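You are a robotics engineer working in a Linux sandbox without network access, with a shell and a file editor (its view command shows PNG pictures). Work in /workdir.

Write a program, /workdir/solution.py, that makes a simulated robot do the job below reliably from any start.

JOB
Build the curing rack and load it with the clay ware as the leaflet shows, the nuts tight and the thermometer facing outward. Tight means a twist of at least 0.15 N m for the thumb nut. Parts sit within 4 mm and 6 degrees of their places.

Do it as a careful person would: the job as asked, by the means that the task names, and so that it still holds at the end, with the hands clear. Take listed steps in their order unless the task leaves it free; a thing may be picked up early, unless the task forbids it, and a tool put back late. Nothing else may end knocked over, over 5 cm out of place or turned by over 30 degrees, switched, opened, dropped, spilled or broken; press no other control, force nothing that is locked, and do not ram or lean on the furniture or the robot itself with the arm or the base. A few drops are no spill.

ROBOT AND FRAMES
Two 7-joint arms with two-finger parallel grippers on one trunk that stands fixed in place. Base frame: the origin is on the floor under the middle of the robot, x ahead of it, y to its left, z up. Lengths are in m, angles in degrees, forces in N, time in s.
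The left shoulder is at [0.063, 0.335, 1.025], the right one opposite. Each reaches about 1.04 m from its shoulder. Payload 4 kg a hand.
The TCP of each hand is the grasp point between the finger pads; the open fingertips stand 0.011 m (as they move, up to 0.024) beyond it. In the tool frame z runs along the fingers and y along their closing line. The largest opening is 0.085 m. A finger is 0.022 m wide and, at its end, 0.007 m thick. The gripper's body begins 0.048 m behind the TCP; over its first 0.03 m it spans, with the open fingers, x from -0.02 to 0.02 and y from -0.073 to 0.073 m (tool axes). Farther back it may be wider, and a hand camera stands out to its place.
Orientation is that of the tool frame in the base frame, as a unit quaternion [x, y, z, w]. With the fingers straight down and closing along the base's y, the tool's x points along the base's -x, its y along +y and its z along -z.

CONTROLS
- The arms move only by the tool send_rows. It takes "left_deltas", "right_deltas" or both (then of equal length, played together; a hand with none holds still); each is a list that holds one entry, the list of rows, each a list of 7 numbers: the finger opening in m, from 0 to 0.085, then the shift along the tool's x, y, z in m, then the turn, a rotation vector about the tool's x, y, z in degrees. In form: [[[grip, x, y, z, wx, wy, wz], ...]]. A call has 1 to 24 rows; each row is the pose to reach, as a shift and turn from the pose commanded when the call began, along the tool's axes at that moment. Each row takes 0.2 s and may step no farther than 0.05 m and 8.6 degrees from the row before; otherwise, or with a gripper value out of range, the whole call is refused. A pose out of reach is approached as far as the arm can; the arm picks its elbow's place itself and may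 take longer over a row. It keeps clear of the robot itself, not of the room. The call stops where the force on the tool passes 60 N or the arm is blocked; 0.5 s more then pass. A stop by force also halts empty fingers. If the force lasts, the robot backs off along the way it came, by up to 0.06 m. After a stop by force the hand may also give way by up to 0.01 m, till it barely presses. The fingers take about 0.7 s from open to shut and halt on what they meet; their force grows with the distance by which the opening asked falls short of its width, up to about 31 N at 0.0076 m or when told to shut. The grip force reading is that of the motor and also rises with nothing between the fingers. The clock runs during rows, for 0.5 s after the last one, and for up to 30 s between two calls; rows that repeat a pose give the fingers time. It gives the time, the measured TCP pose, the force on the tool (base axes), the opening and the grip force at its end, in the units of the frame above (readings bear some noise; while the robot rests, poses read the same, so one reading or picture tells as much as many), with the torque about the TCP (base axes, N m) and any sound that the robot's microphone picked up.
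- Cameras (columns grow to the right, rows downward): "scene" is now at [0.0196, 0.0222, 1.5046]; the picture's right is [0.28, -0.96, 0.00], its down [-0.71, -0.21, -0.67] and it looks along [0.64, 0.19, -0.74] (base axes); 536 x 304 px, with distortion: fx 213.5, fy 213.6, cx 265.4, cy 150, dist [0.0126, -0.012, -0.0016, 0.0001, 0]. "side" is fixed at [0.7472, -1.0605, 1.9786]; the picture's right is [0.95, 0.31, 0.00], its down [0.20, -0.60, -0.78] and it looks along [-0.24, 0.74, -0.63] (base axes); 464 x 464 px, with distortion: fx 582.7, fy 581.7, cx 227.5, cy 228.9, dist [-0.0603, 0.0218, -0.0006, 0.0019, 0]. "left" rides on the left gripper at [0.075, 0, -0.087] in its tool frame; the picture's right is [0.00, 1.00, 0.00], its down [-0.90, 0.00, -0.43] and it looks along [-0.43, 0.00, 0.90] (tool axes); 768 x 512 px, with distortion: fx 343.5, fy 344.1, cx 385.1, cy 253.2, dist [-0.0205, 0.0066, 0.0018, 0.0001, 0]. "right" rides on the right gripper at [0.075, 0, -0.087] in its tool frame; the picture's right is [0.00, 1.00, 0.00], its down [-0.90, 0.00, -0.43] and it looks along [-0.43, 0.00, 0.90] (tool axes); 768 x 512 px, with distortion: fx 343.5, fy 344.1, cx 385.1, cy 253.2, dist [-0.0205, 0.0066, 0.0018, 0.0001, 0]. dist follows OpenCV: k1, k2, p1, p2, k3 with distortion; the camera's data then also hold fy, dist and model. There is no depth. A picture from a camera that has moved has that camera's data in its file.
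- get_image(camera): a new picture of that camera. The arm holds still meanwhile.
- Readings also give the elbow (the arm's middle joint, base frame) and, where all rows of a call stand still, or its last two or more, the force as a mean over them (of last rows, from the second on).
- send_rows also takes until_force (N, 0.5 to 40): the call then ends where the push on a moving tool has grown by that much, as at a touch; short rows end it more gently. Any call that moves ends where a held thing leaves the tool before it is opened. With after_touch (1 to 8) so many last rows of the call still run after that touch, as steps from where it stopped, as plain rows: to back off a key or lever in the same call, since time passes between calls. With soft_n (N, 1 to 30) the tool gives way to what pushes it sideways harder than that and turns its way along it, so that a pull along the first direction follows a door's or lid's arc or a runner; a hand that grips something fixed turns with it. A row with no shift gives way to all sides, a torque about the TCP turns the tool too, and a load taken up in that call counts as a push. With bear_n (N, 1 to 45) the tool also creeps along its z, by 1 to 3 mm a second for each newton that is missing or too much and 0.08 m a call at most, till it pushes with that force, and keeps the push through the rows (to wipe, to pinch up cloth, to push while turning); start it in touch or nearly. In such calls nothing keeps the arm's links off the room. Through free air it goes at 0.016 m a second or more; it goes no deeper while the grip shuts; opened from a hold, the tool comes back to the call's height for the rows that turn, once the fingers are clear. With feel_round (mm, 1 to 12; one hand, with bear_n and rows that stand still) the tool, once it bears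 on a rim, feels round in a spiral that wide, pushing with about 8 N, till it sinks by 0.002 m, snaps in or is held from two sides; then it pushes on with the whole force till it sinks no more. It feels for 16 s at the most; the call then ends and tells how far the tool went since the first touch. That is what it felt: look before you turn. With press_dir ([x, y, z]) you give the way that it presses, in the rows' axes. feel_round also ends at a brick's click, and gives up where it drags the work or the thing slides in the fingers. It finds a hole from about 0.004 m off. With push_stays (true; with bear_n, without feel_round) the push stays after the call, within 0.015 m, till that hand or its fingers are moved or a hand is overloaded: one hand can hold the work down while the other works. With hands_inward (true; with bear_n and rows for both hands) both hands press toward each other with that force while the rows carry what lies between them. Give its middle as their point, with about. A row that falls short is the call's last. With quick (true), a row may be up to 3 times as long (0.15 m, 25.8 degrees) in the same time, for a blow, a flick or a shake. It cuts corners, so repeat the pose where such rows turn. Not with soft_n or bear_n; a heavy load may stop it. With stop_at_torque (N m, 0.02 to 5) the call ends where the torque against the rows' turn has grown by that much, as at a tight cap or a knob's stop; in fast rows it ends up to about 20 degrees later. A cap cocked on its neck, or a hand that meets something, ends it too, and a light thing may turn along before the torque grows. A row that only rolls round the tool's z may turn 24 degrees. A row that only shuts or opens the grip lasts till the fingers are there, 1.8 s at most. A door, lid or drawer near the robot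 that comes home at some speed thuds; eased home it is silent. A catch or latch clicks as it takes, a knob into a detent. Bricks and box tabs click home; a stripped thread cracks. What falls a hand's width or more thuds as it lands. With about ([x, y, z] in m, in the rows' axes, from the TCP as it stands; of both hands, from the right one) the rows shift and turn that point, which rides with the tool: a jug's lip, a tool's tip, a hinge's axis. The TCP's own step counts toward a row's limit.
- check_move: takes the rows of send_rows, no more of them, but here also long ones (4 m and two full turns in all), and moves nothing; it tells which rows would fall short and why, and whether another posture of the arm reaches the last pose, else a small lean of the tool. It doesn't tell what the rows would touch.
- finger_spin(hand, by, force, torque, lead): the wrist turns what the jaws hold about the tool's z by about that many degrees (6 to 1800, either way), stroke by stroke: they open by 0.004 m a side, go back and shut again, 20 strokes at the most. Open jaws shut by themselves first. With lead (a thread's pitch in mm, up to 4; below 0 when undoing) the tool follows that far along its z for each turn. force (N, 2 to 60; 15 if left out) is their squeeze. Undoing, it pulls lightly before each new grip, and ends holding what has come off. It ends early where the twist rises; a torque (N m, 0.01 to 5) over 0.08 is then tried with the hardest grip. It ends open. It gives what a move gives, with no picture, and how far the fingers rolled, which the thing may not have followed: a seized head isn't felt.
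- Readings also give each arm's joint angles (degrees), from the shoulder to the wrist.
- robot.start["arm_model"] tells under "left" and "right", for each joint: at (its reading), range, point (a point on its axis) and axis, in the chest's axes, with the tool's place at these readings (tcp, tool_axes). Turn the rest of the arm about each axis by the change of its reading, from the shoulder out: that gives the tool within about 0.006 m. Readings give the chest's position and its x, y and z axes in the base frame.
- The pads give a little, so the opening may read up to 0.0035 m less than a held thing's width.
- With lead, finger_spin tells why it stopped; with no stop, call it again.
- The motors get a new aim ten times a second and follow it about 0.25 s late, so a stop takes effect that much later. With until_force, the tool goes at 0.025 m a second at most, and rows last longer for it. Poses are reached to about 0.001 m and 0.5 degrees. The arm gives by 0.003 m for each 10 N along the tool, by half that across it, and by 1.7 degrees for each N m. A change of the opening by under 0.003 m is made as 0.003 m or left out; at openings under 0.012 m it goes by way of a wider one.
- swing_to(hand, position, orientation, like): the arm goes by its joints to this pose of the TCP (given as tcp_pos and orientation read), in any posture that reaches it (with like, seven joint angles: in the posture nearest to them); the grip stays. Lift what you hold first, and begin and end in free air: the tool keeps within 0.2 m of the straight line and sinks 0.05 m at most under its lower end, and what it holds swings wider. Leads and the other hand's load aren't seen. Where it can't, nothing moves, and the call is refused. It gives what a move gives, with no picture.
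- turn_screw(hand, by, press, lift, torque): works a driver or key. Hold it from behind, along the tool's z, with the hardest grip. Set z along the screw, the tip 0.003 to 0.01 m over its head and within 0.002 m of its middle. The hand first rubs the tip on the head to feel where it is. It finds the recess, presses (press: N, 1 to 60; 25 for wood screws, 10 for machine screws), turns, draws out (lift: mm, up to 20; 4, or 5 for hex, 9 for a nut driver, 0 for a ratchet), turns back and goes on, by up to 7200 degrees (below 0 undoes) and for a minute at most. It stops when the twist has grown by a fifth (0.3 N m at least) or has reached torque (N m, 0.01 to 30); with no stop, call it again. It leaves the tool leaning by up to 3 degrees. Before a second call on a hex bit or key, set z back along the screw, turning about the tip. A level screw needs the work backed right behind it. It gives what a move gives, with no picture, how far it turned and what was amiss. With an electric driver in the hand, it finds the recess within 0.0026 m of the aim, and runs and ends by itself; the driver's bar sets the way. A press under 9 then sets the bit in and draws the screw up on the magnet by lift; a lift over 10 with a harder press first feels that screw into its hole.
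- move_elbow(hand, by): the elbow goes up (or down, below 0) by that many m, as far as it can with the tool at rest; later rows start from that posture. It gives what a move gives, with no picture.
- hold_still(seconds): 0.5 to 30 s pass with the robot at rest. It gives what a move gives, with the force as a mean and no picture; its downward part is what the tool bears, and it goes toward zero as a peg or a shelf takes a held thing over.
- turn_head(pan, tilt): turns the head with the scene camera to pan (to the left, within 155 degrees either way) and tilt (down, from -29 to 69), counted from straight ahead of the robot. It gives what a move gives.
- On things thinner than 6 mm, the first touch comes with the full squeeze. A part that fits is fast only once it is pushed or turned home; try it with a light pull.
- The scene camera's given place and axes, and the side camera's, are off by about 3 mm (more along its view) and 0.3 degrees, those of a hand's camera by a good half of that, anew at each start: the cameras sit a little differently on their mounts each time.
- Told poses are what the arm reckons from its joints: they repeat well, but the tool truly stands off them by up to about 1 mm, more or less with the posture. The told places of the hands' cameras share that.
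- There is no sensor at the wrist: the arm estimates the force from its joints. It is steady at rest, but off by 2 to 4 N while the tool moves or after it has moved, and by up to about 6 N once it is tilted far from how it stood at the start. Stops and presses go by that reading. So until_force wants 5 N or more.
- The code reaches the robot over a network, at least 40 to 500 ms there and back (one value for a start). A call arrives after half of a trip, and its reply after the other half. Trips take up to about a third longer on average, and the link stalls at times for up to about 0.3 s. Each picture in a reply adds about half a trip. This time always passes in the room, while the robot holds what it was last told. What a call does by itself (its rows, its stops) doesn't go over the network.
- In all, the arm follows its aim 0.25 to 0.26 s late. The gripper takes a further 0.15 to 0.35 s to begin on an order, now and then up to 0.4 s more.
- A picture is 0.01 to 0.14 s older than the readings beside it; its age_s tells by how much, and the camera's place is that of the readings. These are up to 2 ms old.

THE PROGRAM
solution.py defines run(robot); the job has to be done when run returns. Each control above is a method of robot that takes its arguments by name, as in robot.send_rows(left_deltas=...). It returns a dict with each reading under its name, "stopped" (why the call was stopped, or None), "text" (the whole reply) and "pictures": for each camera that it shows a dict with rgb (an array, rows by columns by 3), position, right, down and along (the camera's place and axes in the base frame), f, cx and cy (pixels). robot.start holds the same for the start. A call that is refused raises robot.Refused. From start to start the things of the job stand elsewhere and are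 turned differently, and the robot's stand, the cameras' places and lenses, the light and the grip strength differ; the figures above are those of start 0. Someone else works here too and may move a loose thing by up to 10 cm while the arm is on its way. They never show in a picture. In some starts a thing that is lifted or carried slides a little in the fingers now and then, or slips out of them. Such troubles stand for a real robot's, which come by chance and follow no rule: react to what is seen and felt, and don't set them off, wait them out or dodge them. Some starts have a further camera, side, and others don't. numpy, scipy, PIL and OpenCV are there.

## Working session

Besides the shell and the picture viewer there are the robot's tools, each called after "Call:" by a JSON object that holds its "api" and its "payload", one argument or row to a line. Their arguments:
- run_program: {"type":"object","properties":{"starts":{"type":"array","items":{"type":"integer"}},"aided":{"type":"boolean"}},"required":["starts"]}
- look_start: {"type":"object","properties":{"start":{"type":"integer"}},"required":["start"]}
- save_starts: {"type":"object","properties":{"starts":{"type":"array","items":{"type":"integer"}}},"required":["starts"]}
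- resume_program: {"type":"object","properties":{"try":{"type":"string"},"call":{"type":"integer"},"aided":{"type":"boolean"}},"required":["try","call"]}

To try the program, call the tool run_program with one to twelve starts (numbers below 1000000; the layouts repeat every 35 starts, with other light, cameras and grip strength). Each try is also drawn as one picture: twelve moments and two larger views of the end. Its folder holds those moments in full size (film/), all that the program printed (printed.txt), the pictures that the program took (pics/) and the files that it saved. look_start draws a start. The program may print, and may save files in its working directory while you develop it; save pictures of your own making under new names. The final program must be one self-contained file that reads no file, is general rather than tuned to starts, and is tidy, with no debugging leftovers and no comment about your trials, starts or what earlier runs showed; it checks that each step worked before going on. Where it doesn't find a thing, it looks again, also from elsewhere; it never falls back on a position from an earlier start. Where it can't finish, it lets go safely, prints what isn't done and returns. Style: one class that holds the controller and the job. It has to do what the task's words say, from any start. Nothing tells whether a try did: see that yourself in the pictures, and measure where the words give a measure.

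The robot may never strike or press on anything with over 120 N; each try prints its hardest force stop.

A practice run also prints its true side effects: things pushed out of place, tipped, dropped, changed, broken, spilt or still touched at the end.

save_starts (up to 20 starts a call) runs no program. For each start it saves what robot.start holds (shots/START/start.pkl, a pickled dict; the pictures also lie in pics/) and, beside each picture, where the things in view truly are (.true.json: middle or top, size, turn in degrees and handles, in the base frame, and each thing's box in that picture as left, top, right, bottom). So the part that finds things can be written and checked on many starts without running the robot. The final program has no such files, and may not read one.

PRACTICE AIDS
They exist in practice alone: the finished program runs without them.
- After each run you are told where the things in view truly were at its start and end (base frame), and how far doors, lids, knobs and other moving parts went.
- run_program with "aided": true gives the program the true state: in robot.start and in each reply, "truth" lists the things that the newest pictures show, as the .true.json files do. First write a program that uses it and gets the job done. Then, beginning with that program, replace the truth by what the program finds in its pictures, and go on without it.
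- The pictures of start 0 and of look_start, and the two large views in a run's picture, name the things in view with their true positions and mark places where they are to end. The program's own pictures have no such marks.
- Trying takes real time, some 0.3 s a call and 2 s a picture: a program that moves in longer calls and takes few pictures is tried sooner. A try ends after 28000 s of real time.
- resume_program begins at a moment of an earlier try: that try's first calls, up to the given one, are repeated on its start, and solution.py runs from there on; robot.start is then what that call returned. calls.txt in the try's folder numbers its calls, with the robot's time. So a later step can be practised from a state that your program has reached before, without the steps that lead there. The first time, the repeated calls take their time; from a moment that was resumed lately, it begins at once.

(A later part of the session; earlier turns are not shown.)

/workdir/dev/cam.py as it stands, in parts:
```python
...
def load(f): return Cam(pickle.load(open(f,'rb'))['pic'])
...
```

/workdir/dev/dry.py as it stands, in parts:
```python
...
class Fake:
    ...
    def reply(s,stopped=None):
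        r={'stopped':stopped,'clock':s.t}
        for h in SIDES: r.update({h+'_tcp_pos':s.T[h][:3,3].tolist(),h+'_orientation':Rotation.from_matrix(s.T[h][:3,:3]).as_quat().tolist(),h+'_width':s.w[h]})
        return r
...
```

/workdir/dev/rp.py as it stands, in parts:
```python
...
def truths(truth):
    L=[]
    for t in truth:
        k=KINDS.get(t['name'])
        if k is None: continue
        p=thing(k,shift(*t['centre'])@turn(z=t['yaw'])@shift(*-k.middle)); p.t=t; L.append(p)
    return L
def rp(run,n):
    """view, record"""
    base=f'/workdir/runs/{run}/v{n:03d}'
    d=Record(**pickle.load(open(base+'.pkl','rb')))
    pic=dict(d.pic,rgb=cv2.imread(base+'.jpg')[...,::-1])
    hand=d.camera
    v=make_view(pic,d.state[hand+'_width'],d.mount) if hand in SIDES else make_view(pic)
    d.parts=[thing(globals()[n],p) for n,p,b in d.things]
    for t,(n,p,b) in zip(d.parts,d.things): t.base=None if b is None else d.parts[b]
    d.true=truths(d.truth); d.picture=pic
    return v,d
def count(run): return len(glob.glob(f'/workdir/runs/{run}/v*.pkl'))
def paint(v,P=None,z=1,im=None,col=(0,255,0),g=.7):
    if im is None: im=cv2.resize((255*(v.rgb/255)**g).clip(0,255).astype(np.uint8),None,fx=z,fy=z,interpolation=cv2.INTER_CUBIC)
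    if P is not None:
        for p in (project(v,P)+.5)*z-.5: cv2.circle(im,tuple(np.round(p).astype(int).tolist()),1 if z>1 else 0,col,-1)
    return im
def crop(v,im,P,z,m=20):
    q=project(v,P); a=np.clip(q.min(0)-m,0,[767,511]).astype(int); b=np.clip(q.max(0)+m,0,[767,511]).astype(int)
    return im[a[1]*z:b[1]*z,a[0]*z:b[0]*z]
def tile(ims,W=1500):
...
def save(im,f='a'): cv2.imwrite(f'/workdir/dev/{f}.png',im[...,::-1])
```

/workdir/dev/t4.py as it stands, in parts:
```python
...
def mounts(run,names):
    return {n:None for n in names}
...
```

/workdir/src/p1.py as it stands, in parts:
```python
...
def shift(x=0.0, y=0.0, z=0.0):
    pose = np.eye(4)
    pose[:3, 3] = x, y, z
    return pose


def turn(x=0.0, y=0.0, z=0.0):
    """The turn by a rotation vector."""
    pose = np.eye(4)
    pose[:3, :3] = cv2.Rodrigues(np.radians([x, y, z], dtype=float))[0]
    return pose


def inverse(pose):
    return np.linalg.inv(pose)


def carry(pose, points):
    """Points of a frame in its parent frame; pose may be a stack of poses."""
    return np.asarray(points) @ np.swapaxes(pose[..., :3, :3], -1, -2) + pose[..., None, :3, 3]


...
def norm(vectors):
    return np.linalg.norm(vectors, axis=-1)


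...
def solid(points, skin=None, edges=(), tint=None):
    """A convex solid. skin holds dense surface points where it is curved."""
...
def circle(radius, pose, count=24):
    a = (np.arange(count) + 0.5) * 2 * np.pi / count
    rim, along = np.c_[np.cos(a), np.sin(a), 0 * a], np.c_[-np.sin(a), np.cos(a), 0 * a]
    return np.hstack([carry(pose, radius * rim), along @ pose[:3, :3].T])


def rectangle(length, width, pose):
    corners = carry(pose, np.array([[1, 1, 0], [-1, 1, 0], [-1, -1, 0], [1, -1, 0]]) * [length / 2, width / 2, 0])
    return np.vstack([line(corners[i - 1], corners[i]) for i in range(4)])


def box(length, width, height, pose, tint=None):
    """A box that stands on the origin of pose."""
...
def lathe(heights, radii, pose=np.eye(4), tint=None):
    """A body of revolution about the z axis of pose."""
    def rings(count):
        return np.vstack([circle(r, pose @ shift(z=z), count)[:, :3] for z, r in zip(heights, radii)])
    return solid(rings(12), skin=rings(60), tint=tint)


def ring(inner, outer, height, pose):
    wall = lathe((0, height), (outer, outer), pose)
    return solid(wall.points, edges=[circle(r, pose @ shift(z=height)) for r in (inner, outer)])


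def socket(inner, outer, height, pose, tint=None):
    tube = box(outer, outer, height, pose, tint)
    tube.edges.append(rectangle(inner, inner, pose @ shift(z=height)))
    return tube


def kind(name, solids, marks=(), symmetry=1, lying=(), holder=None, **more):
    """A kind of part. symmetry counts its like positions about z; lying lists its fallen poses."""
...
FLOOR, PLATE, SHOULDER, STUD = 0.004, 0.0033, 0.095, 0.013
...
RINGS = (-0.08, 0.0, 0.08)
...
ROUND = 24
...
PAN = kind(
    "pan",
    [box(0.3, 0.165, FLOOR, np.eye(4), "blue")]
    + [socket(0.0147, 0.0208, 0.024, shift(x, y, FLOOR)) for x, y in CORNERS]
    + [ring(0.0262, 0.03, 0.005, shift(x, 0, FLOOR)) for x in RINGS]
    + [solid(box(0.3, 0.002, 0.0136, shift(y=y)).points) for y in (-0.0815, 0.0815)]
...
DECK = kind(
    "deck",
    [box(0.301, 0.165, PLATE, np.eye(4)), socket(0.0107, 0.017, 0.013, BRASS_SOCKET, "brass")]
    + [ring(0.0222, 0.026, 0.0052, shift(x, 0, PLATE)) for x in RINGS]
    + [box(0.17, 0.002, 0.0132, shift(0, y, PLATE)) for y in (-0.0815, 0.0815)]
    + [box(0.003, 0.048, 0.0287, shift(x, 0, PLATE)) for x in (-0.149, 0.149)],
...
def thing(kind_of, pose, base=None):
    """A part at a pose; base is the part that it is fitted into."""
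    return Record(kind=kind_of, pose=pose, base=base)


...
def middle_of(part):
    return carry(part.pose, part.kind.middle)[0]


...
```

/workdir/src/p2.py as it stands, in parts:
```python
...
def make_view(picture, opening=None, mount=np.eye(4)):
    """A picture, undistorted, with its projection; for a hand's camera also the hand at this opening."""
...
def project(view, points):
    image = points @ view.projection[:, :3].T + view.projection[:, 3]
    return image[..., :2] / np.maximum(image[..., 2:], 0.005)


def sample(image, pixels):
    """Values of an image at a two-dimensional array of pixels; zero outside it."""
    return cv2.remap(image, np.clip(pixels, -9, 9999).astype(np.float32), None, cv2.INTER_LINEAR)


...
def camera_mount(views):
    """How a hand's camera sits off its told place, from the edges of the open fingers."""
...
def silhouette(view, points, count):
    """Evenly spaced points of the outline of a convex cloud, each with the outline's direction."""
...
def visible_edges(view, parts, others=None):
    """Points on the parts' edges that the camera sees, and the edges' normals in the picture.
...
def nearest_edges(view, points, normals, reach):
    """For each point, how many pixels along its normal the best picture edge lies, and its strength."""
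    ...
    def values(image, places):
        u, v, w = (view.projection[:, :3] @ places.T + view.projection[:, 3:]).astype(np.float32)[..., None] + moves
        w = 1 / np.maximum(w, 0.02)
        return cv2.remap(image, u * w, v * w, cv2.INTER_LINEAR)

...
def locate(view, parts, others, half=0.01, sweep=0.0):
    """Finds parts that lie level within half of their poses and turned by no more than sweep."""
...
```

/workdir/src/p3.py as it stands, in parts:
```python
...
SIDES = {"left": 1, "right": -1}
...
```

View /workdir/dev/a.png

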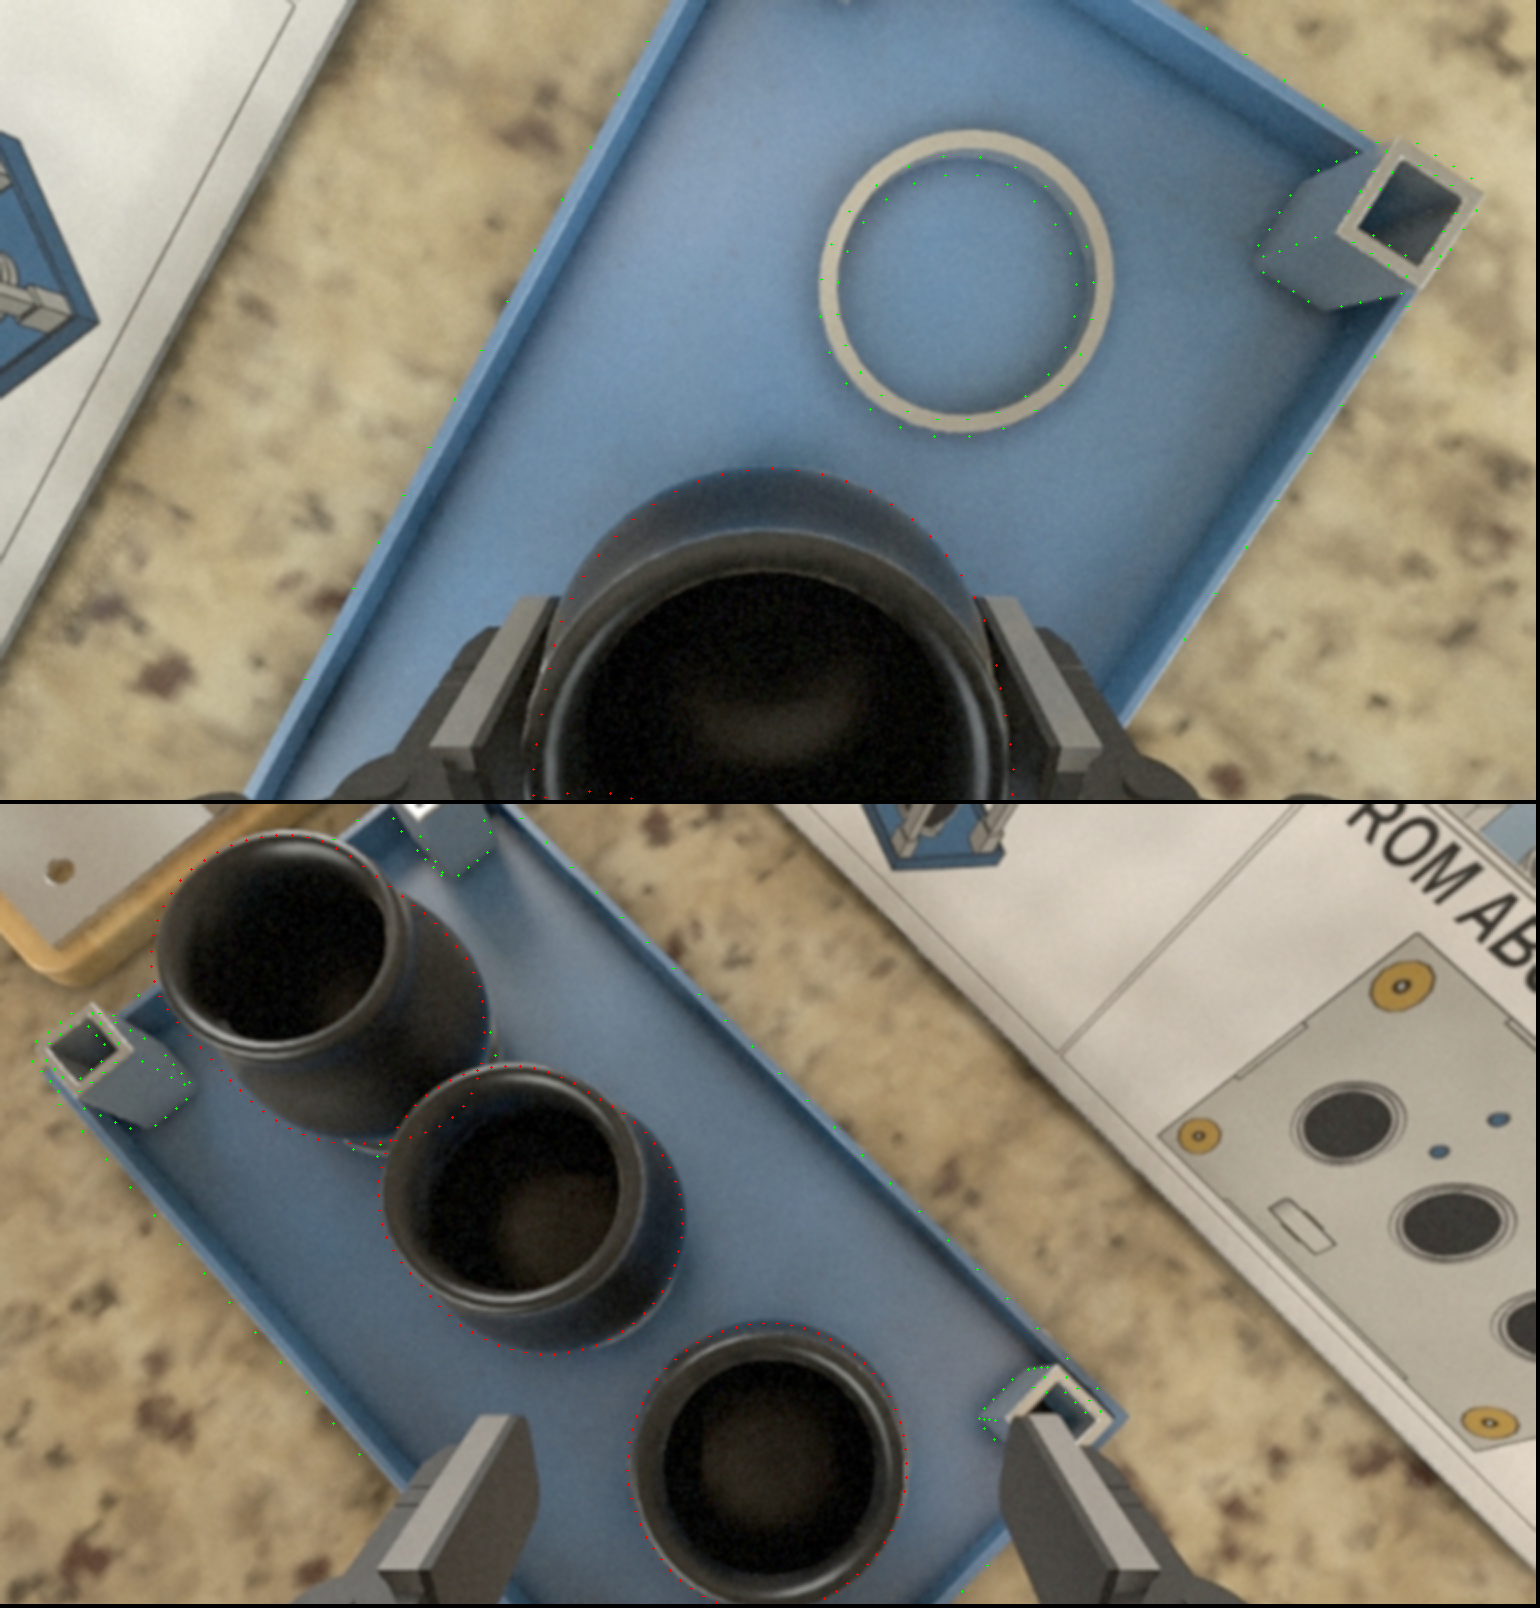

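```bash
cd /workdir && ls shots | wc -l; ls shots | tr '\n' ' '; ls runs | tr '\n' ' '; python3 - <<'EOF'
import json,glob,collections
S=collections.defaultdict(collections.Counter)
for f in glob.glob('shots/*/pics/*.true.json'):
    d=json.load(open(f))
    L=d if isinstance(d,list) else d.get('things',d)
    for t in L:
        if t.get('tilt',0)==0: S[t['name']][tuple(t['size'])]+=1
for k,v in S.items(): print(k,v.most_common(8))
print(json.load(open(f))[:2] if isinstance(d,list) else d.keys())
EOF
cat dev/t6.py | head -12
```

```text
38
0 1 10 11 12 13 14 15 16 17 18 19 2 20 21 22 23 24 25 26 27 28 29 3 30 31 32 33 34 35 36 4 5 6 7 70 8 9 002_start1 005_start0 006_start0 007_start14 007_start2 008_start3 009_start3 010_start3 011_start3 012_start3 013_start3 014_start3 015_start3 016_start3 017_start3 018_start37 018_start40 018_start43 018_start49 018_start50 018_start52 018_start54 018_start57 018_start59 018_start62 018_start66 018_start68 019_start2 019_start20 019_start3 019_start5 blue oven pan [((0.3, 0.165, 0.028), 152)]
upper deck [((0.3, 0.165, 0.032), 152)]
square post [((0.014, 0.014, 0.108), 608)]
little clay pot [((0.073, 0.073, 0.061), 440)]
clay beaker [((0.055, 0.055, 0.052), 456)]
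oven thermometer [((0.044, 0.014, 0.067), 152)]
thumb nut [((0.026, 0.026, 0.015), 456)]
dict_keys(['time_s', 'things'])
from vis import *
def load_start(st):
    V=[];TT={}
    for h in ('right','left'):
        ds=[ld(f'018_start{st}/{h}{i}') for i in range(4)]
        M=camera_mount([make_view(d['pic'],.085) for d in ds[:2]])
        if st==37: print(M-mount_of([d['pic'] for d in ds[:2]]))
        for d in ds[:3]: V.append(make_view(d['pic'],.085,M))
        for d in ds:
            for p in truths(d['r']): TT[tuple(p.t['centre'])]=p
    return V,list(TT.values())
if __name__=='__main__':
```

```bash
cd /workdir/dev && export OMP_NUM_THREADS=1 OPENBLAS_NUM_THREADS=1 && cat > u2.py <<'EOF'
from rp import *
def ld(f): return pickle.load(open('/workdir/runs/'+f+'.pkl','rb'))
def ortho(v,pose,w=.33,h=.19,res=.0005):
    a=(np.arange(int(w/res))+.5)*res-w/2; b=-((np.arange(int(h/res))+.5)*res-h/2)
    P=np.stack(np.broadcast_arrays(a[None],b[:,None],0),-1)
    im=sample(v.rgb,project(v,carry(pose,P.reshape(-1,3))).reshape(len(b),len(a),2))
    return (255*(im/255)**.7).clip(0,255).astype(np.uint8)
def views018(st):
    V=[];TT={}
    for h in ('right','left'):
        ds=[ld(f'018_start{st}/{h}{i}') for i in range(4)]
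        M=camera_mount([make_view(d['pic'],.085) for d in ds[:2]])
        for d in ds[:3]: V.append(make_view(d['pic'],.085,M))
        for d in ds:
            for p in truths(d['r']['truth']): TT[tuple(p.t['centre'])]=p
    return V,list(TT.values())
def views019(run):
    L=[rp(run,n) for n in range(2,8)]
    V=[];TT={}
    for v,d in L[:5]:
        V.append(make_view(d.picture,.085,L[5][1].mounts[d.camera]))
        for p in d.true: TT[tuple(p.t['centre'])]=p
    return V,list(TT.values())
def allsets():
    for st in (37,40,43,49,50,52,54,57,59,62,66,68): yield (st,)+views018(st)
    for st in (2,3,5,20): yield (st,)+views019(f'019_start{st}')
if __name__=='__main__':
  ims=[]
  for st,V,T in allsets():
    pair=[]
    for K,z in ((PAN,.009),(DECK,.0085)):
        p=[t for t in T if t.kind is K][0]
        R=[(locate(v,[p],[],.005,0),v) for v in V]
        r,v=max(R,key=lambda r:r[0].share*r[0].quality)
        pose=r.motion@p.pose
        im=ortho(v,pose@shift(z=z),res=.00088)
        for x in RINGS: cv2.drawMarker(im,(int((x+.165)/.00088),int(.095/.00088)),(255,0,0),cv2.MARKER_CROSS,10)
        cv2.putText(im,str(st),(4,20),0,.7,(255,0,0),2)
        pair.append(im)
    ims.append(np.hstack(pair))
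  save(tile(ims,1520))
EOF
python3 u2.py
```

```text
(no output)
```

View /workdir/dev/a.png

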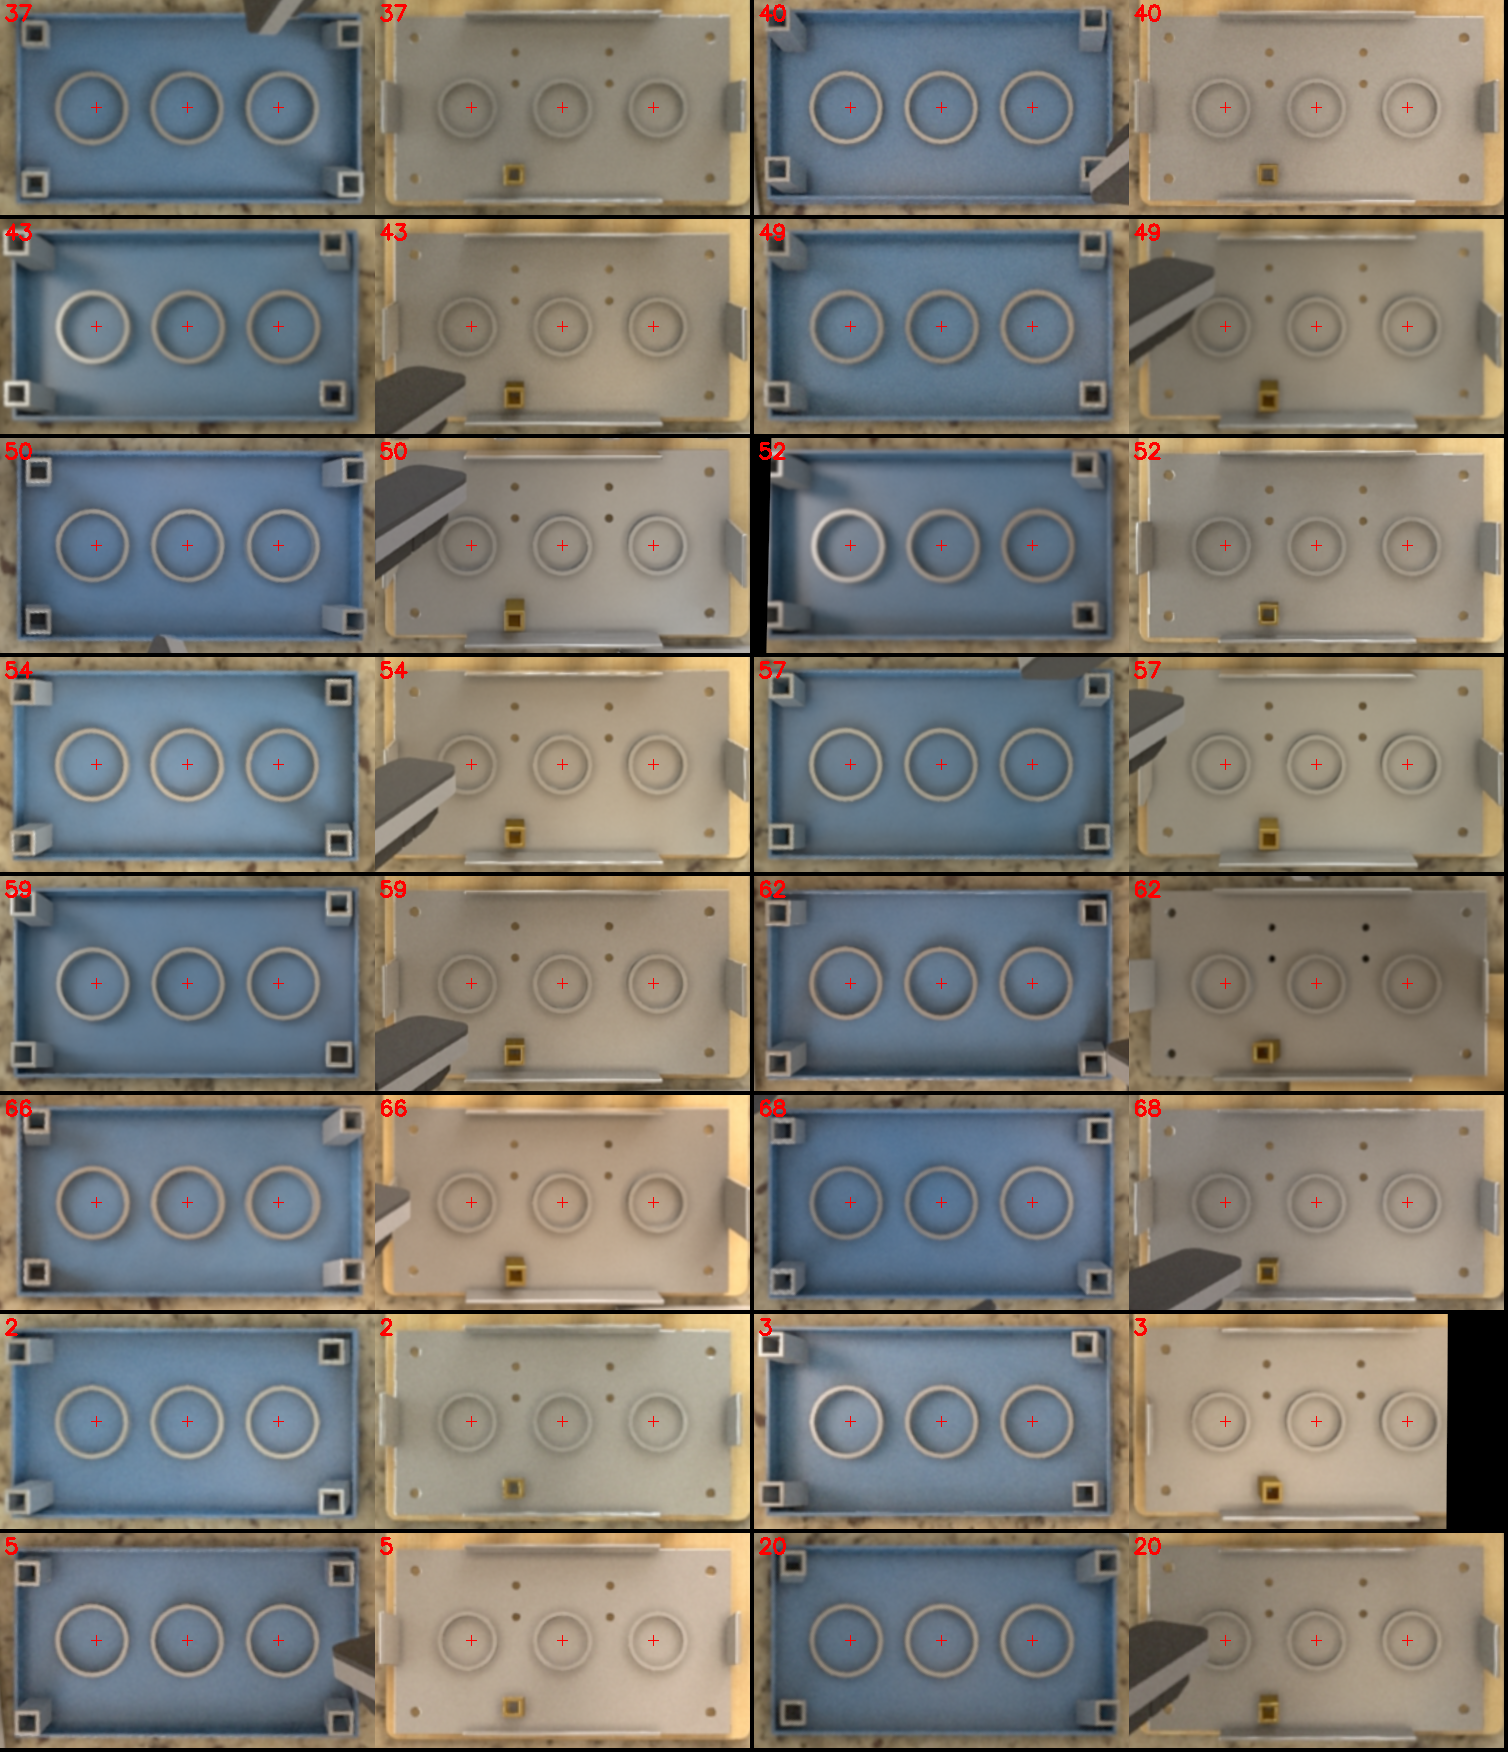

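```bash
cd /workdir && for r in 006_start0 008_start3 009_start3 010_start3 011_start3 012_start3 013_start3 014_start3 015_start3 016_start3 017_start3 007_start2 007_start14 005_start0; do echo $r: $(ls runs/$r/*.pkl 2>/dev/null | xargs -n1 basename 2>/dev/null | sed 's/.pkl//' | tr '\n' ' '); done; cd dev; python3 - <<'EOF'
import pickle,glob
f=sorted(glob.glob('/workdir/runs/012_start3/*.pkl'))[0]
d=pickle.load(open(f,'rb')); print(d.keys(), d['pic'].keys(), [k for k in d['r'].keys()], d['r']['truth'][0])
f=sorted(glob.glob('/workdir/runs/006_start0/*.pkl'))[0]
d=pickle.load(open(f,'rb')); print(d.keys(), d['pic'].keys(), [k for k in d['r'].keys()])
EOF
```

```text
006_start0: bk0 deck0 deck1 deck2 deck3 deck4 lf0 lf1 lf2 lf3 lf4 lf5 lf6 lf7 lf8 nut0 nut1 pan0 pan1 pan2 pan3 pan4 pan5 post0 post1 post2 pot0 th0 th1 th2 th3
008_start3: calleft calright held0 held1 held2 over0 over1 over2 pafter0 pafter1 pan0 pheld0 pheld1 pin0 pin1 post0 post1 post2 pover0 pover1 ppre0 ppre1 pre0 pre1 pre2
009_start3: deck dheld dheld2 dheld3 don dover pin0 pin1 pover0 pover1 rack
010_start3: deck dlow pin0 pin1 pover0 pover1 rack
011_start3: dafter deck dheld dlow don dover nheld nhigh nlow nover npre pin0 pin1 pover0 pover1 rack
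012_start3: deck rack1.1 rack1.16
013_start3: dafter deck dheld dlow don don2 dover dover0 nheld nhigh nlow nover nspin0 nspin1 ntouch rack1.1 rack1.16
014_start3: nover npull nroll0 nroll1 nroll2 ntouch
015_start3: nover npull nroll nroll0 nroll1 nspin0 nspin1 ntouch nun0 nun1
016_start3: n0 n1 n2 nstop
017_start3: n0 n1 n2 nstop
007_start2: left0 left1 left2 left3 left4 left5 left6 right0 right1 right2 right3 right4 right5 right6
007_start14: left0 left1 left2 left3 left4 left5 left6 right0 right1 right2 right3 right4 right5 right6
005_start0: deck0 deck1 deck2 deck3 lf0 lf1 lf2 lf3 lf4 lf5 ware0 ware1 ware2 ware3
dict_keys(['pic', 'r', 'last']) dict_keys(['position', 'right', 'down', 'along', 'f', 'cx', 'cy', 'fy', 'dist', 'model', 'age_s', 'rgb']) ['stopped', 'text', 'taken', 'truth'] {'name': 'blue oven pan', 'centre': [0.468, 0.041, 0.929], 'size': [0.3, 0.165, 0.028], 'yaw': -90.0, 'tilt': 0, 'foot_top_z': [0.915, 0.943]}
dict_keys(['pic', 'r']) dict_keys(['position', 'right', 'down', 'along', 'f', 'cx', 'cy', 'fy', 'dist', 'model', 'age_s', 'rgb']) ['stopped', 'text', 'taken', 'truth']
```

```bash
cd /workdir/dev && free -g | head -2 && cat > ds.py <<'EOF'
from rp import *
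def ld(f): return pickle.load(open('/workdir/runs/'+f+'.pkl','rb'))
def hand_of(d):
    return d.get('hand')
def old_sets():
    """(tag, picture, truth) of the early runs"""
    out=[]
    for f in sorted(glob.glob('/workdir/runs/0[01]*_start[03]/*.pkl')):
        tag=f[len('/workdir/runs/'):-4]
        if tag[:3] in('002','005','019') or int(tag[:3])>18: continue
        out.append(tag)
    return out
def mount_from(x):
    x=np.array(x); M=shift(*x[:3]); M[:3,:3]=Rotation.from_rotvec(x[3:6]).as_matrix().T; return M
M3={'left':mount_from([-0.00052, 0.00061, 0.00243, -0.00075, 6e-05, -0.00229]),'right':mount_from([0.00189, 0.00046, 0.00026, 0.00061, -0.00088, -0.00024])}
_M0={}
def old(tag):
    d=ld(tag); p=d['pic']
    hand=[k for k in ('left','right') if f"'{k}'" in d['r']['text'] or f'"{k}"' in d['r']['text'] or k in str(d['r'].get('taken'))]
    hand=hand[0]
    if tag.startswith('006'):
        if hand not in _M0:
            L=[ld(t) for t in old_sets() if t.startswith('006')]
            L=[x['pic'] for x in L if hand in str(x['r'].get('taken'))][:6]
            _M0[hand]=camera_mount([make_view(q) for q in L])
        M=_M0[hand]; w=.085
    else:
        M=M3[hand]; w=(d.get('last') or {}).get(hand+'_width',.085)
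    return make_view(p,w,M),truths(d['r']['truth'])
if __name__=='__main__':
    T=old_sets(); print(len(T))
    d=ld(T[0]); print(d['r']['taken'],d['r']['text'][:200]); d=ld(T[60]); print(T[60],d['r']['taken'],d.keys())
EOF
python3 ds.py
```

```text
               total        used        free      shared  buff/cache   available
Mem:               3           0           3           0           0           3
134
 taken
009_start3/don  dict_keys(['pic', 'r', 'last'])
```

```bash
cd /workdir/dev && export OMP_NUM_THREADS=1 OPENBLAS_NUM_THREADS=1 && cat > ds.py <<'EOF'
from rp import *
def ld(f): return pickle.load(open('/workdir/runs/'+f+'.pkl','rb'))
def mount_from(x):
    x=np.array(x); M=shift(*x[:3]); M[:3,:3]=Rotation.from_rotvec(x[3:6]).as_matrix().T; return M
M3={'left':mount_from([-0.00052, 0.00061, 0.00243, -0.00075, 6e-05, -0.00229]),'right':mount_from([0.00189, 0.00046, 0.00026, 0.00061, -0.00088, -0.00024])}
def tags():
    out=[f[len('/workdir/runs/'):-4] for f in sorted(glob.glob('/workdir/runs/0[01]*_start[03]/*.pkl'))]
    out=[t for t in out if t[:3]=='006' or 8<=int(t[:3])<=17]
    for r in sorted(glob.glob('/workdir/runs/0[1-9]*_start*/v001.pkl')):
        run=r.split('/')[-2]; out+=[f'{run}/v{n:03d}' for n in range(7,count(run)+1)]
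    return out
def get(tag):
    run,name=tag.split('/')
    if int(run[:3])>=19:
        v,d=rp(run,int(name[1:])); return v,d.true
    d=ld(tag); p=d['pic']; last=d.get('last')
    if last and 'left_tcp_pos' in last:
        hand=min(SIDES,key=lambda h:norm(np.subtract(last[h+'_tcp_pos'],p['position'])))
        return make_view(p,last[hand+'_width'],M3[hand]),truths(d['r']['truth'])
    return make_view(p,.085,camera_mount([make_view(p)]) if run[:3]=='006' else np.eye(4)),truths(d['r']['truth'])
def all_edges(view,parts):
    E=[]
    for part in parts:
        E.append(np.hstack([carry(part.pose, part.kind.edges[:, :3]), part.kind.edges[:, 3:] @ part.pose[:3, :3].T]))
        E+=[silhouette(view, carry(part.pose, piece.skin), 64) for piece in part.kind.solids if piece.skin is not None]
    return np.vstack(E)
def calibrate(build,theta,samples,rounds=(4,3,2,2),prior=.002,tilt=.3,verbose=True,spin=True):
    """samples: records with tag, pose, others(index filter). theta: dict of free parameters"""
    names=list(theta); th=np.array([theta[n] for n in names]); th0=th.copy()
    sc=np.r_[[.0015]*3,np.radians([tilt,tilt,1 if spin else 0])]
    for s in samples: s.x=np.zeros(6)
    for reach in rounds:
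        K=build(**dict(zip(names,th))); Kd=[build(**dict(zip(names,th+1e-5*e))) for e in np.eye(len(th))]
        H=np.eye(len(th))/prior**2; g=(th0-th)/prior**2; res=[];back=[]
        for s in samples:
            v,T=get(s.tag); others=[t for i,t in enumerate(T) if i!=s.i]
            piv=shift(*carry(s.pose,K.middle)[0])
            def posed(x): return piv@shift(*(x*sc)[:3])@turn(*np.degrees(x*sc)[3:])@inverse(piv)@s.pose
            part=thing(K,posed(s.x)); E=all_edges(v,[part])[:,:3]
            P,N=visible_edges(v,[part],others)
            if len(P)<20: back.append(None); continue
            idx=np.array([np.argmin(norm(E-p)) for p in P])
            off,st=nearest_edges(v,P,N,reach); px=project(v,P)
            def dn(kk,x):
                Q=all_edges(v,[thing(kk,posed(x))])[:,:3]
                return ((project(v,Q[idx])-px)*N).sum(1) if len(Q)==len(E) else np.zeros(len(P))
            A=np.stack([dn(k,s.x)/1e-5 for k in Kd],1); B=np.stack([dn(K,s.x+1e-3*e)/1e-3 for e in np.eye(6)],1)
            w=np.minimum(st/8,1)/(1+(off/(reach/2))**2)
            A=np.clip(A,-8000,8000)
            Hb=B.T@(B*w[:,None])+np.eye(6); gb=B.T@(w*off)-s.x; C=A.T@(B*w[:,None])
            H+=A.T@(A*w[:,None])-C@np.linalg.solve(Hb,C.T); g+=A.T@(w*off)-C@np.linalg.solve(Hb,gb)
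            back.append((Hb,gb,C)); res.append(np.mean(np.minimum(st/4,1)*(abs(off)<.7)))
        d=np.linalg.solve(H,g); th=th+d
        for s,b in zip(samples,back):
            if b: s.x=s.x+np.linalg.solve(b[0],b[1]-b[2].T@d)
        if verbose: print(reach,len(res),'match %.3f'%np.mean(res),' '.join(f'{n}={t*1000:.2f}' for n,t in zip(names,th)),flush=True)
    print('sd',' '.join(f'{n}={t*1000:.2f}' for n,t in zip(names,np.sqrt(np.diag(np.linalg.inv(H))))))
    X=np.array([s.x*sc for s in samples]); print('pose mean',X[:,:3].mean(0)*1000,'sd',X[:,:3].std(0)*1000)
    return dict(zip(names,th))
def samples_of(name,cond=lambda t,v:True,every=1,near=.3):
    out=[]
    for tag in tags()[::every]:
        v,T=get(tag)
        for i,t in enumerate(T):
            if t.kind.name==name and t.t['tilt']==0 and norm(middle_of(t)-v.eye)<near and cond(t,v):
                P,N=visible_edges(v,[t],[o for o in T if o is not t])
                if len(P)>.3*len(visible_edges(v,[t])[0]): out.append(Record(tag=tag,i=i,pose=t.pose))
    return out
EOF
cat > k1.py <<'EOF'
from ds import *
def build(wall,si,so,sh,sx,sy,rx,ri,ro,rh,L=.3,W=.165):
    return kind("pan",[box(L,W,FLOOR,np.eye(4),"blue")]
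    + [socket(si,so,sh,shift(x,y,FLOOR)) for x in (-sx,sx) for y in (-sy,sy)]
    + [ring(ri,ro,rh,shift(x,0,FLOOR)) for x in (-rx,0,rx)]
    + [solid(box(0.3, 0.002, wall, shift(y=y)).points) for y in (-0.0815, 0.0815)]
    + [solid(box(0.002, 0.165, wall, shift(x=x)).points) for x in (-0.149, 0.149)],
    [rectangle(L,W, shift(z=wall))], symmetry=2)
S=samples_of('pan',every=3); print(len(S))
calibrate(build,dict(wall=.0136,si=.0147,so=.0208,sh=.024,sx=.132,sy=.063,rx=.084,ri=.0275,ro=.0315,rh=.005,L=.3001,W=.165),S,(6,4,3,2,2,1.5))
EOF
cat > k2.py <<'EOF'
from ds import *
def build(L,W,pl,si,so,sh,sx,sy,rx,ri,ro,rh,hx,hy,hr,fl,fh,fy,el,eh,ex,vx,v1,v2,vr):
    return kind("deck",
    [box(L,W,pl, np.eye(4)), socket(si,so,sh,shift(sx,sy,pl), "brass")]
    + [ring(ri,ro,rh, shift(x, 0, pl)) for x in (-rx,0,rx)]
    + [box(fl, 0.002, fh, shift(0, y, pl)) for y in (-fy,fy)]
    + [box(0.003, el, eh, shift(x, 0, pl)) for x in (-ex,ex)],
    [circle(hr, shift(x, y, pl), 12) for x in (-hx,hx) for y in (-hy,hy)]
    + [circle(vr, shift(x, y, pl), 10) for x in (-vx,vx) for y in (v1,v2)])
S=samples_of('deck',near=.35); S=[s for s in S if int(s.tag[:3])<19]+[s for s in S if int(s.tag[:3])>=19][::2]; print(len(S))
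calibrate(build,dict(L=.301,W=.165,pl=.0033,si=.0107,so=.017,sh=.013,sx=-.0417,sy=-.0577,rx=.084,ri=.0222,ro=.026,rh=.0052,hx=.132,hy=.063,hr=.0044,fl=.17,fh=.0132,fy=.0815,el=.048,eh=.0287,ex=.149,vx=.042,v1=.022,v2=.05,vr=.0036),S,(6,4,3,2,2,1.5))
EOF
(python3 k1.py > k1.txt 2>&1 &) ; time python3 k2.py; cat k1.txt
```

```text
54
6 54 match 0.253 L=300.48 W=164.92 pl=2.69 si=10.82 so=16.48 sh=14.55 sx=-41.93 sy=-57.71 rx=84.02 ri=22.37 ro=25.89 rh=4.98 hx=132.01 hy=63.02 hr=4.31 fl=169.59 fh=14.16 fy=81.25 el=45.43 eh=28.95 ex=148.94 vx=41.90 v1=22.24 v2=50.25 vr=3.67
4 54 match 0.565 L=300.29 W=164.94 pl=2.68 si=10.71 so=16.45 sh=15.15 sx=-41.95 sy=-57.74 rx=84.01 ri=22.35 ro=25.96 rh=4.93 hx=132.00 hy=62.94 hr=4.36 fl=169.58 fh=14.44 fy=81.10 el=44.17 eh=28.82 ex=148.71 vx=41.95 v1=22.11 v2=50.11 vr=3.74
3 54 match 0.682 L=300.34 W=165.10 pl=2.56 si=10.66 so=16.49 sh=15.40 sx=-41.98 sy=-57.82 rx=84.04 ri=22.35 ro=25.98 rh=4.93 hx=132.04 hy=62.95 hr=4.39 fl=169.65 fh=14.52 fy=81.14 el=43.73 eh=28.79 ex=148.60 vx=42.00 v1=22.06 v2=50.06 vr=3.77
2 54 match 0.723 L=300.50 W=165.15 pl=2.43 si=10.65 so=16.54 sh=15.54 sx=-42.01 sy=-57.87 rx=84.08 ri=22.37 ro=25.98 rh=4.96 hx=132.10 hy=62.97 hr=4.40 fl=169.77 fh=14.58 fy=81.22 el=43.63 eh=28.78 ex=148.61 vx=42.04 v1=22.04 v2=50.05 vr=3.79
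2 54 match 0.742 L=300.41 W=165.11 pl=2.44 si=10.64 so=16.57 sh=15.60 sx=-42.02 sy=-57.87 rx=84.08 ri=22.37 ro=25.98 rh=4.96 hx=132.07 hy=62.96 hr=4.40 fl=169.75 fh=14.63 fy=81.26 el=43.53 eh=28.77 ex=148.55 vx=42.04 v1=22.03 v2=50.04 vr=3.79
1.5 54 match 0.753 L=300.50 W=165.11 pl=2.36 si=10.65 so=16.59 sh=15.63 sx=-42.05 sy=-57.90 rx=84.10 ri=22.37 ro=25.99 rh=4.97 hx=132.10 hy=62.97 hr=4.40 fl=169.80 fh=14.65 fy=81.33 el=43.53 eh=28.78 ex=148.58 vx=42.06 v1=22.04 v2=50.06 vr=3.80
sd L=0.42 W=0.23 pl=0.31 si=0.06 so=0.05 sh=0.06 sx=0.06 sy=0.08 rx=0.12 ri=0.03 ro=0.04 rh=0.03 hx=0.18 hy=0.09 hr=0.02 fl=0.27 fh=0.06 fy=0.11 el=0.10 eh=0.07 ex=0.21 vx=0.06 v1=0.04 v2=0.07 vr=0.01
pose mean [ 0.2633  0.5178 -0.0089] sd [0.2656 0.6164 0.4174]
33
6 33 match 0.257 wall=13.68 si=14.80 so=20.46 sh=24.20 sx=131.83 sy=62.90 rx=83.61 ri=27.89 ro=31.67 rh=5.37 L=299.24 W=164.32
4 33 match 0.429 wall=13.45 si=14.66 so=20.48 sh=23.87 sx=131.86 sy=62.90 rx=83.73 ri=28.03 ro=31.87 rh=5.18 L=299.40 W=164.42
3 33 match 0.554 wall=13.29 si=14.55 so=20.54 sh=23.58 sx=131.85 sy=62.92 rx=83.82 ri=28.10 ro=31.94 rh=5.01 L=299.61 W=164.67
2 33 match 0.635 wall=13.14 si=14.49 so=20.57 sh=23.41 sx=131.85 sy=62.94 rx=83.87 ri=28.16 ro=31.95 rh=4.86 L=299.79 W=164.91
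2 33 match 0.675 wall=13.06 si=14.48 so=20.60 sh=23.33 sx=131.86 sy=62.96 rx=83.91 ri=28.20 ro=31.96 rh=4.77 L=299.93 W=165.03
1.5 33 match 0.706 wall=13.02 si=14.48 so=20.63 sh=23.25 sx=131.88 sy=62.98 rx=83.94 ri=28.23 ro=31.97 rh=4.69 L=300.00 W=165.12
sd wall=0.09 si=0.04 so=0.04 sh=0.08 sx=0.14 sy=0.07 rx=0.10 ri=0.04 ro=0.04 rh=0.09 L=0.33 W=0.19
pose mean [ 0.154  0.471 -0.075] sd [0.7599 0.5946 0.4977]
real	0m30.441s
user	0m26.546s
sys	0m1.639s
```

```bash
cd /workdir/dev && export OMP_NUM_THREADS=1 OPENBLAS_NUM_THREADS=1 && cat > k1.py <<'EOF'
from ds import *
def build(wall,si,so,sh,sx,sy,rx,ri,ro,rh,fl,L=.3,W=.165):
    return kind("pan",[box(L,W,fl,np.eye(4),"blue")]
    + [socket(si,so,sh-fl,shift(x,y,fl)) for x in (-sx,sx) for y in (-sy,sy)]
    + [ring(ri,ro,rh-fl,shift(x,0,fl)) for x in (-rx,0,rx)]
    + [solid(box(0.3, 0.002, wall, shift(y=y)).points) for y in (-0.0815, 0.0815)]
    + [solid(box(0.002, 0.165, wall, shift(x=x)).points) for x in (-0.149, 0.149)],
    [rectangle(L,W, shift(z=wall))], symmetry=2)
S=samples_of('pan',every=2,near=.33); print(len(S))
calibrate(build,dict(wall=.013,si=.0145,so=.0206,sh=.0272,sx=.132,sy=.063,rx=.084,ri=.0282,ro=.032,rh=.0087,fl=.004,L=.3001,W=.165),S,(4,3,3,2,2,2,2,2,1.5,1.5))
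EOF
cat > k3.py <<'EOF'
from ds import *
H=(0,.006,.015,.025,.033,.042,.051,.0575)
def build(r0,r1,r2,r3,r4,r5,r6,r7,top,ri,zi,ro,zo):
    return kind("pot",[lathe(H+(.0605,),(r0,r1,r2,r3,r4,r5,r6,r7,top),tint="dark")],[circle(ri,shift(z=zi),40),circle(ro,shift(z=zo),40)],symmetry=ROUND)
S=samples_of('pot',every=3,near=.25); print(len(S)); S=S[::2]
calibrate(build,dict(r0=.0236,r1=.027,r2=.0315,r3=.0355,r4=.0348,r5=.0313,r6=.029,r7=.029,top=.027,ri=.0235,zi=.058,ro=.0295,zo=.057),S,(5,4,3,3,2,2,2,2),spin=False)
EOF
(python3 k1.py > k1.txt 2>&1 &) ; time python3 k3.py; sleep 5; tail -5 k1.txt
```

```text
93
5 47 match 0.231 r0=23.53 r1=27.00 r2=31.33 r3=35.35 r4=34.65 r5=31.30 r6=29.00 r7=28.88 top=26.95 ri=23.50 zi=58.00 ro=29.20 zo=57.53
4 47 match 0.410 r0=23.25 r1=26.85 r2=31.18 r3=35.27 r4=34.62 r5=31.30 r6=29.00 r7=28.84 top=26.92 ri=23.50 zi=58.00 ro=29.04 zo=57.75
3 47 match 0.511 r0=22.98 r1=26.82 r2=31.12 r3=35.25 r4=34.69 r5=31.30 r6=29.00 r7=28.86 top=26.88 ri=23.50 zi=58.00 ro=28.98 zo=57.82
3 47 match 0.556 r0=22.85 r1=26.78 r2=31.07 r3=35.24 r4=34.73 r5=31.30 r6=29.00 r7=28.90 top=26.87 ri=23.50 zi=58.00 ro=28.94 zo=57.91
2 47 match 0.580 r0=22.81 r1=26.75 r2=31.04 r3=35.24 r4=34.76 r5=31.30 r6=29.00 r7=28.91 top=26.78 ri=23.50 zi=58.00 ro=28.92 zo=57.88
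2 47 match 0.591 r0=22.80 r1=26.71 r2=31.04 r3=35.23 r4=34.77 r5=31.30 r6=29.00 r7=28.91 top=26.71 ri=23.50 zi=58.00 ro=28.91 zo=57.87
2 47 match 0.598 r0=22.82 r1=26.67 r2=31.05 r3=35.22 r4=34.78 r5=31.30 r6=29.00 r7=28.93 top=26.64 ri=23.50 zi=58.00 ro=28.90 zo=57.85
2 47 match 0.602 r0=22.81 r1=26.65 r2=31.06 r3=35.23 r4=34.77 r5=31.30 r6=29.00 r7=28.92 top=26.53 ri=23.50 zi=58.00 ro=28.89 zo=57.80
sd r0=0.23 r1=0.13 r2=0.11 r3=0.06 r4=0.05 r5=2.00 r6=2.00 r7=0.05 top=0.10 ri=2.00 zi=2.00 ro=0.05 zo=0.09
pose mean [ 0.153   0.2736 -0.0862] sd [0.8064 0.976  0.7066]
3 51 match 0.630 wall=12.68 si=14.51 so=20.62 sh=27.13 sx=131.88 sy=62.96 rx=83.91 ri=28.18 ro=31.96 rh=8.66 fl=3.70 L=299.94 W=165.02
2 51 match 0.677 wall=12.76 si=14.49 so=20.64 sh=27.11 sx=131.86 sy=62.94 rx=83.90 ri=28.20 ro=31.96 rh=8.65 fl=3.80 L=299.93 W=165.01
2 51 match 0.698 wall=12.84 si=14.48 so=20.65 sh=27.11 sx=131.85 sy=62.93 rx=83.89 ri=28.20 ro=31.96 rh=8.64 fl=3.88 L=299.93 W=165.00
2 51 match 0.712 wall=12.90 si=14.47 so=20.66 sh=27.11 sx=131.84 sy=62.92 rx=83.89 ri=28.21 ro=31.95 rh=8.64 fl=3.93 L=299.90 W=165.00
2 51 match 0.718 wall=12.95 si=14.47 so=20.66 sh=27.13 sx=131.83 sy=62.92 rx=83.89 ri=28.21 ro=31.95 rh=8.65 fl=3.99 L=299.86 W=164.99
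real	0m16.329s
user	0m15.477s
sys	0m0.341s
```

```bash
cd /workdir/dev && export OMP_NUM_THREADS=1 OPENBLAS_NUM_THREADS=1 && cat > u3.py <<'EOF'
from ds import *
ims=[]
def close(tag,name,k=0,z=3):
    v,T=get(tag)
    L=sorted([t for t in T if t.kind.name==name],key=lambda t:norm(middle_of(t)-v.eye))
    t=L[k]; im=paint(v,None,z,g=.55)
    c=crop(v,im,carry(t.pose,t.kind.points),z,10)
    s=min(1,480/max(c.shape[:2])); return cv2.resize(c,None,fx=s,fy=s,interpolation=cv2.INTER_AREA)
for tag,name,k in (('006_start0/pot0','pot',0),('006_start0/pot0','pot',2),('019_start2/v013','pot',0),('019_start20/v007','pot',0),('006_start0/bk0','beaker',0),('006_start0/bk0','beaker',2),('006_start0/nut0','beaker',1),('006_start0/th0','thermometer',0),('006_start0/th1','thermometer',0),('006_start0/th2','thermometer',0),('006_start0/th3','thermometer',0)):
    ims.append(close(tag,name,k))
save(tile(ims,1500))
EOF
python3 u3.py
```

```text
(no output)
```

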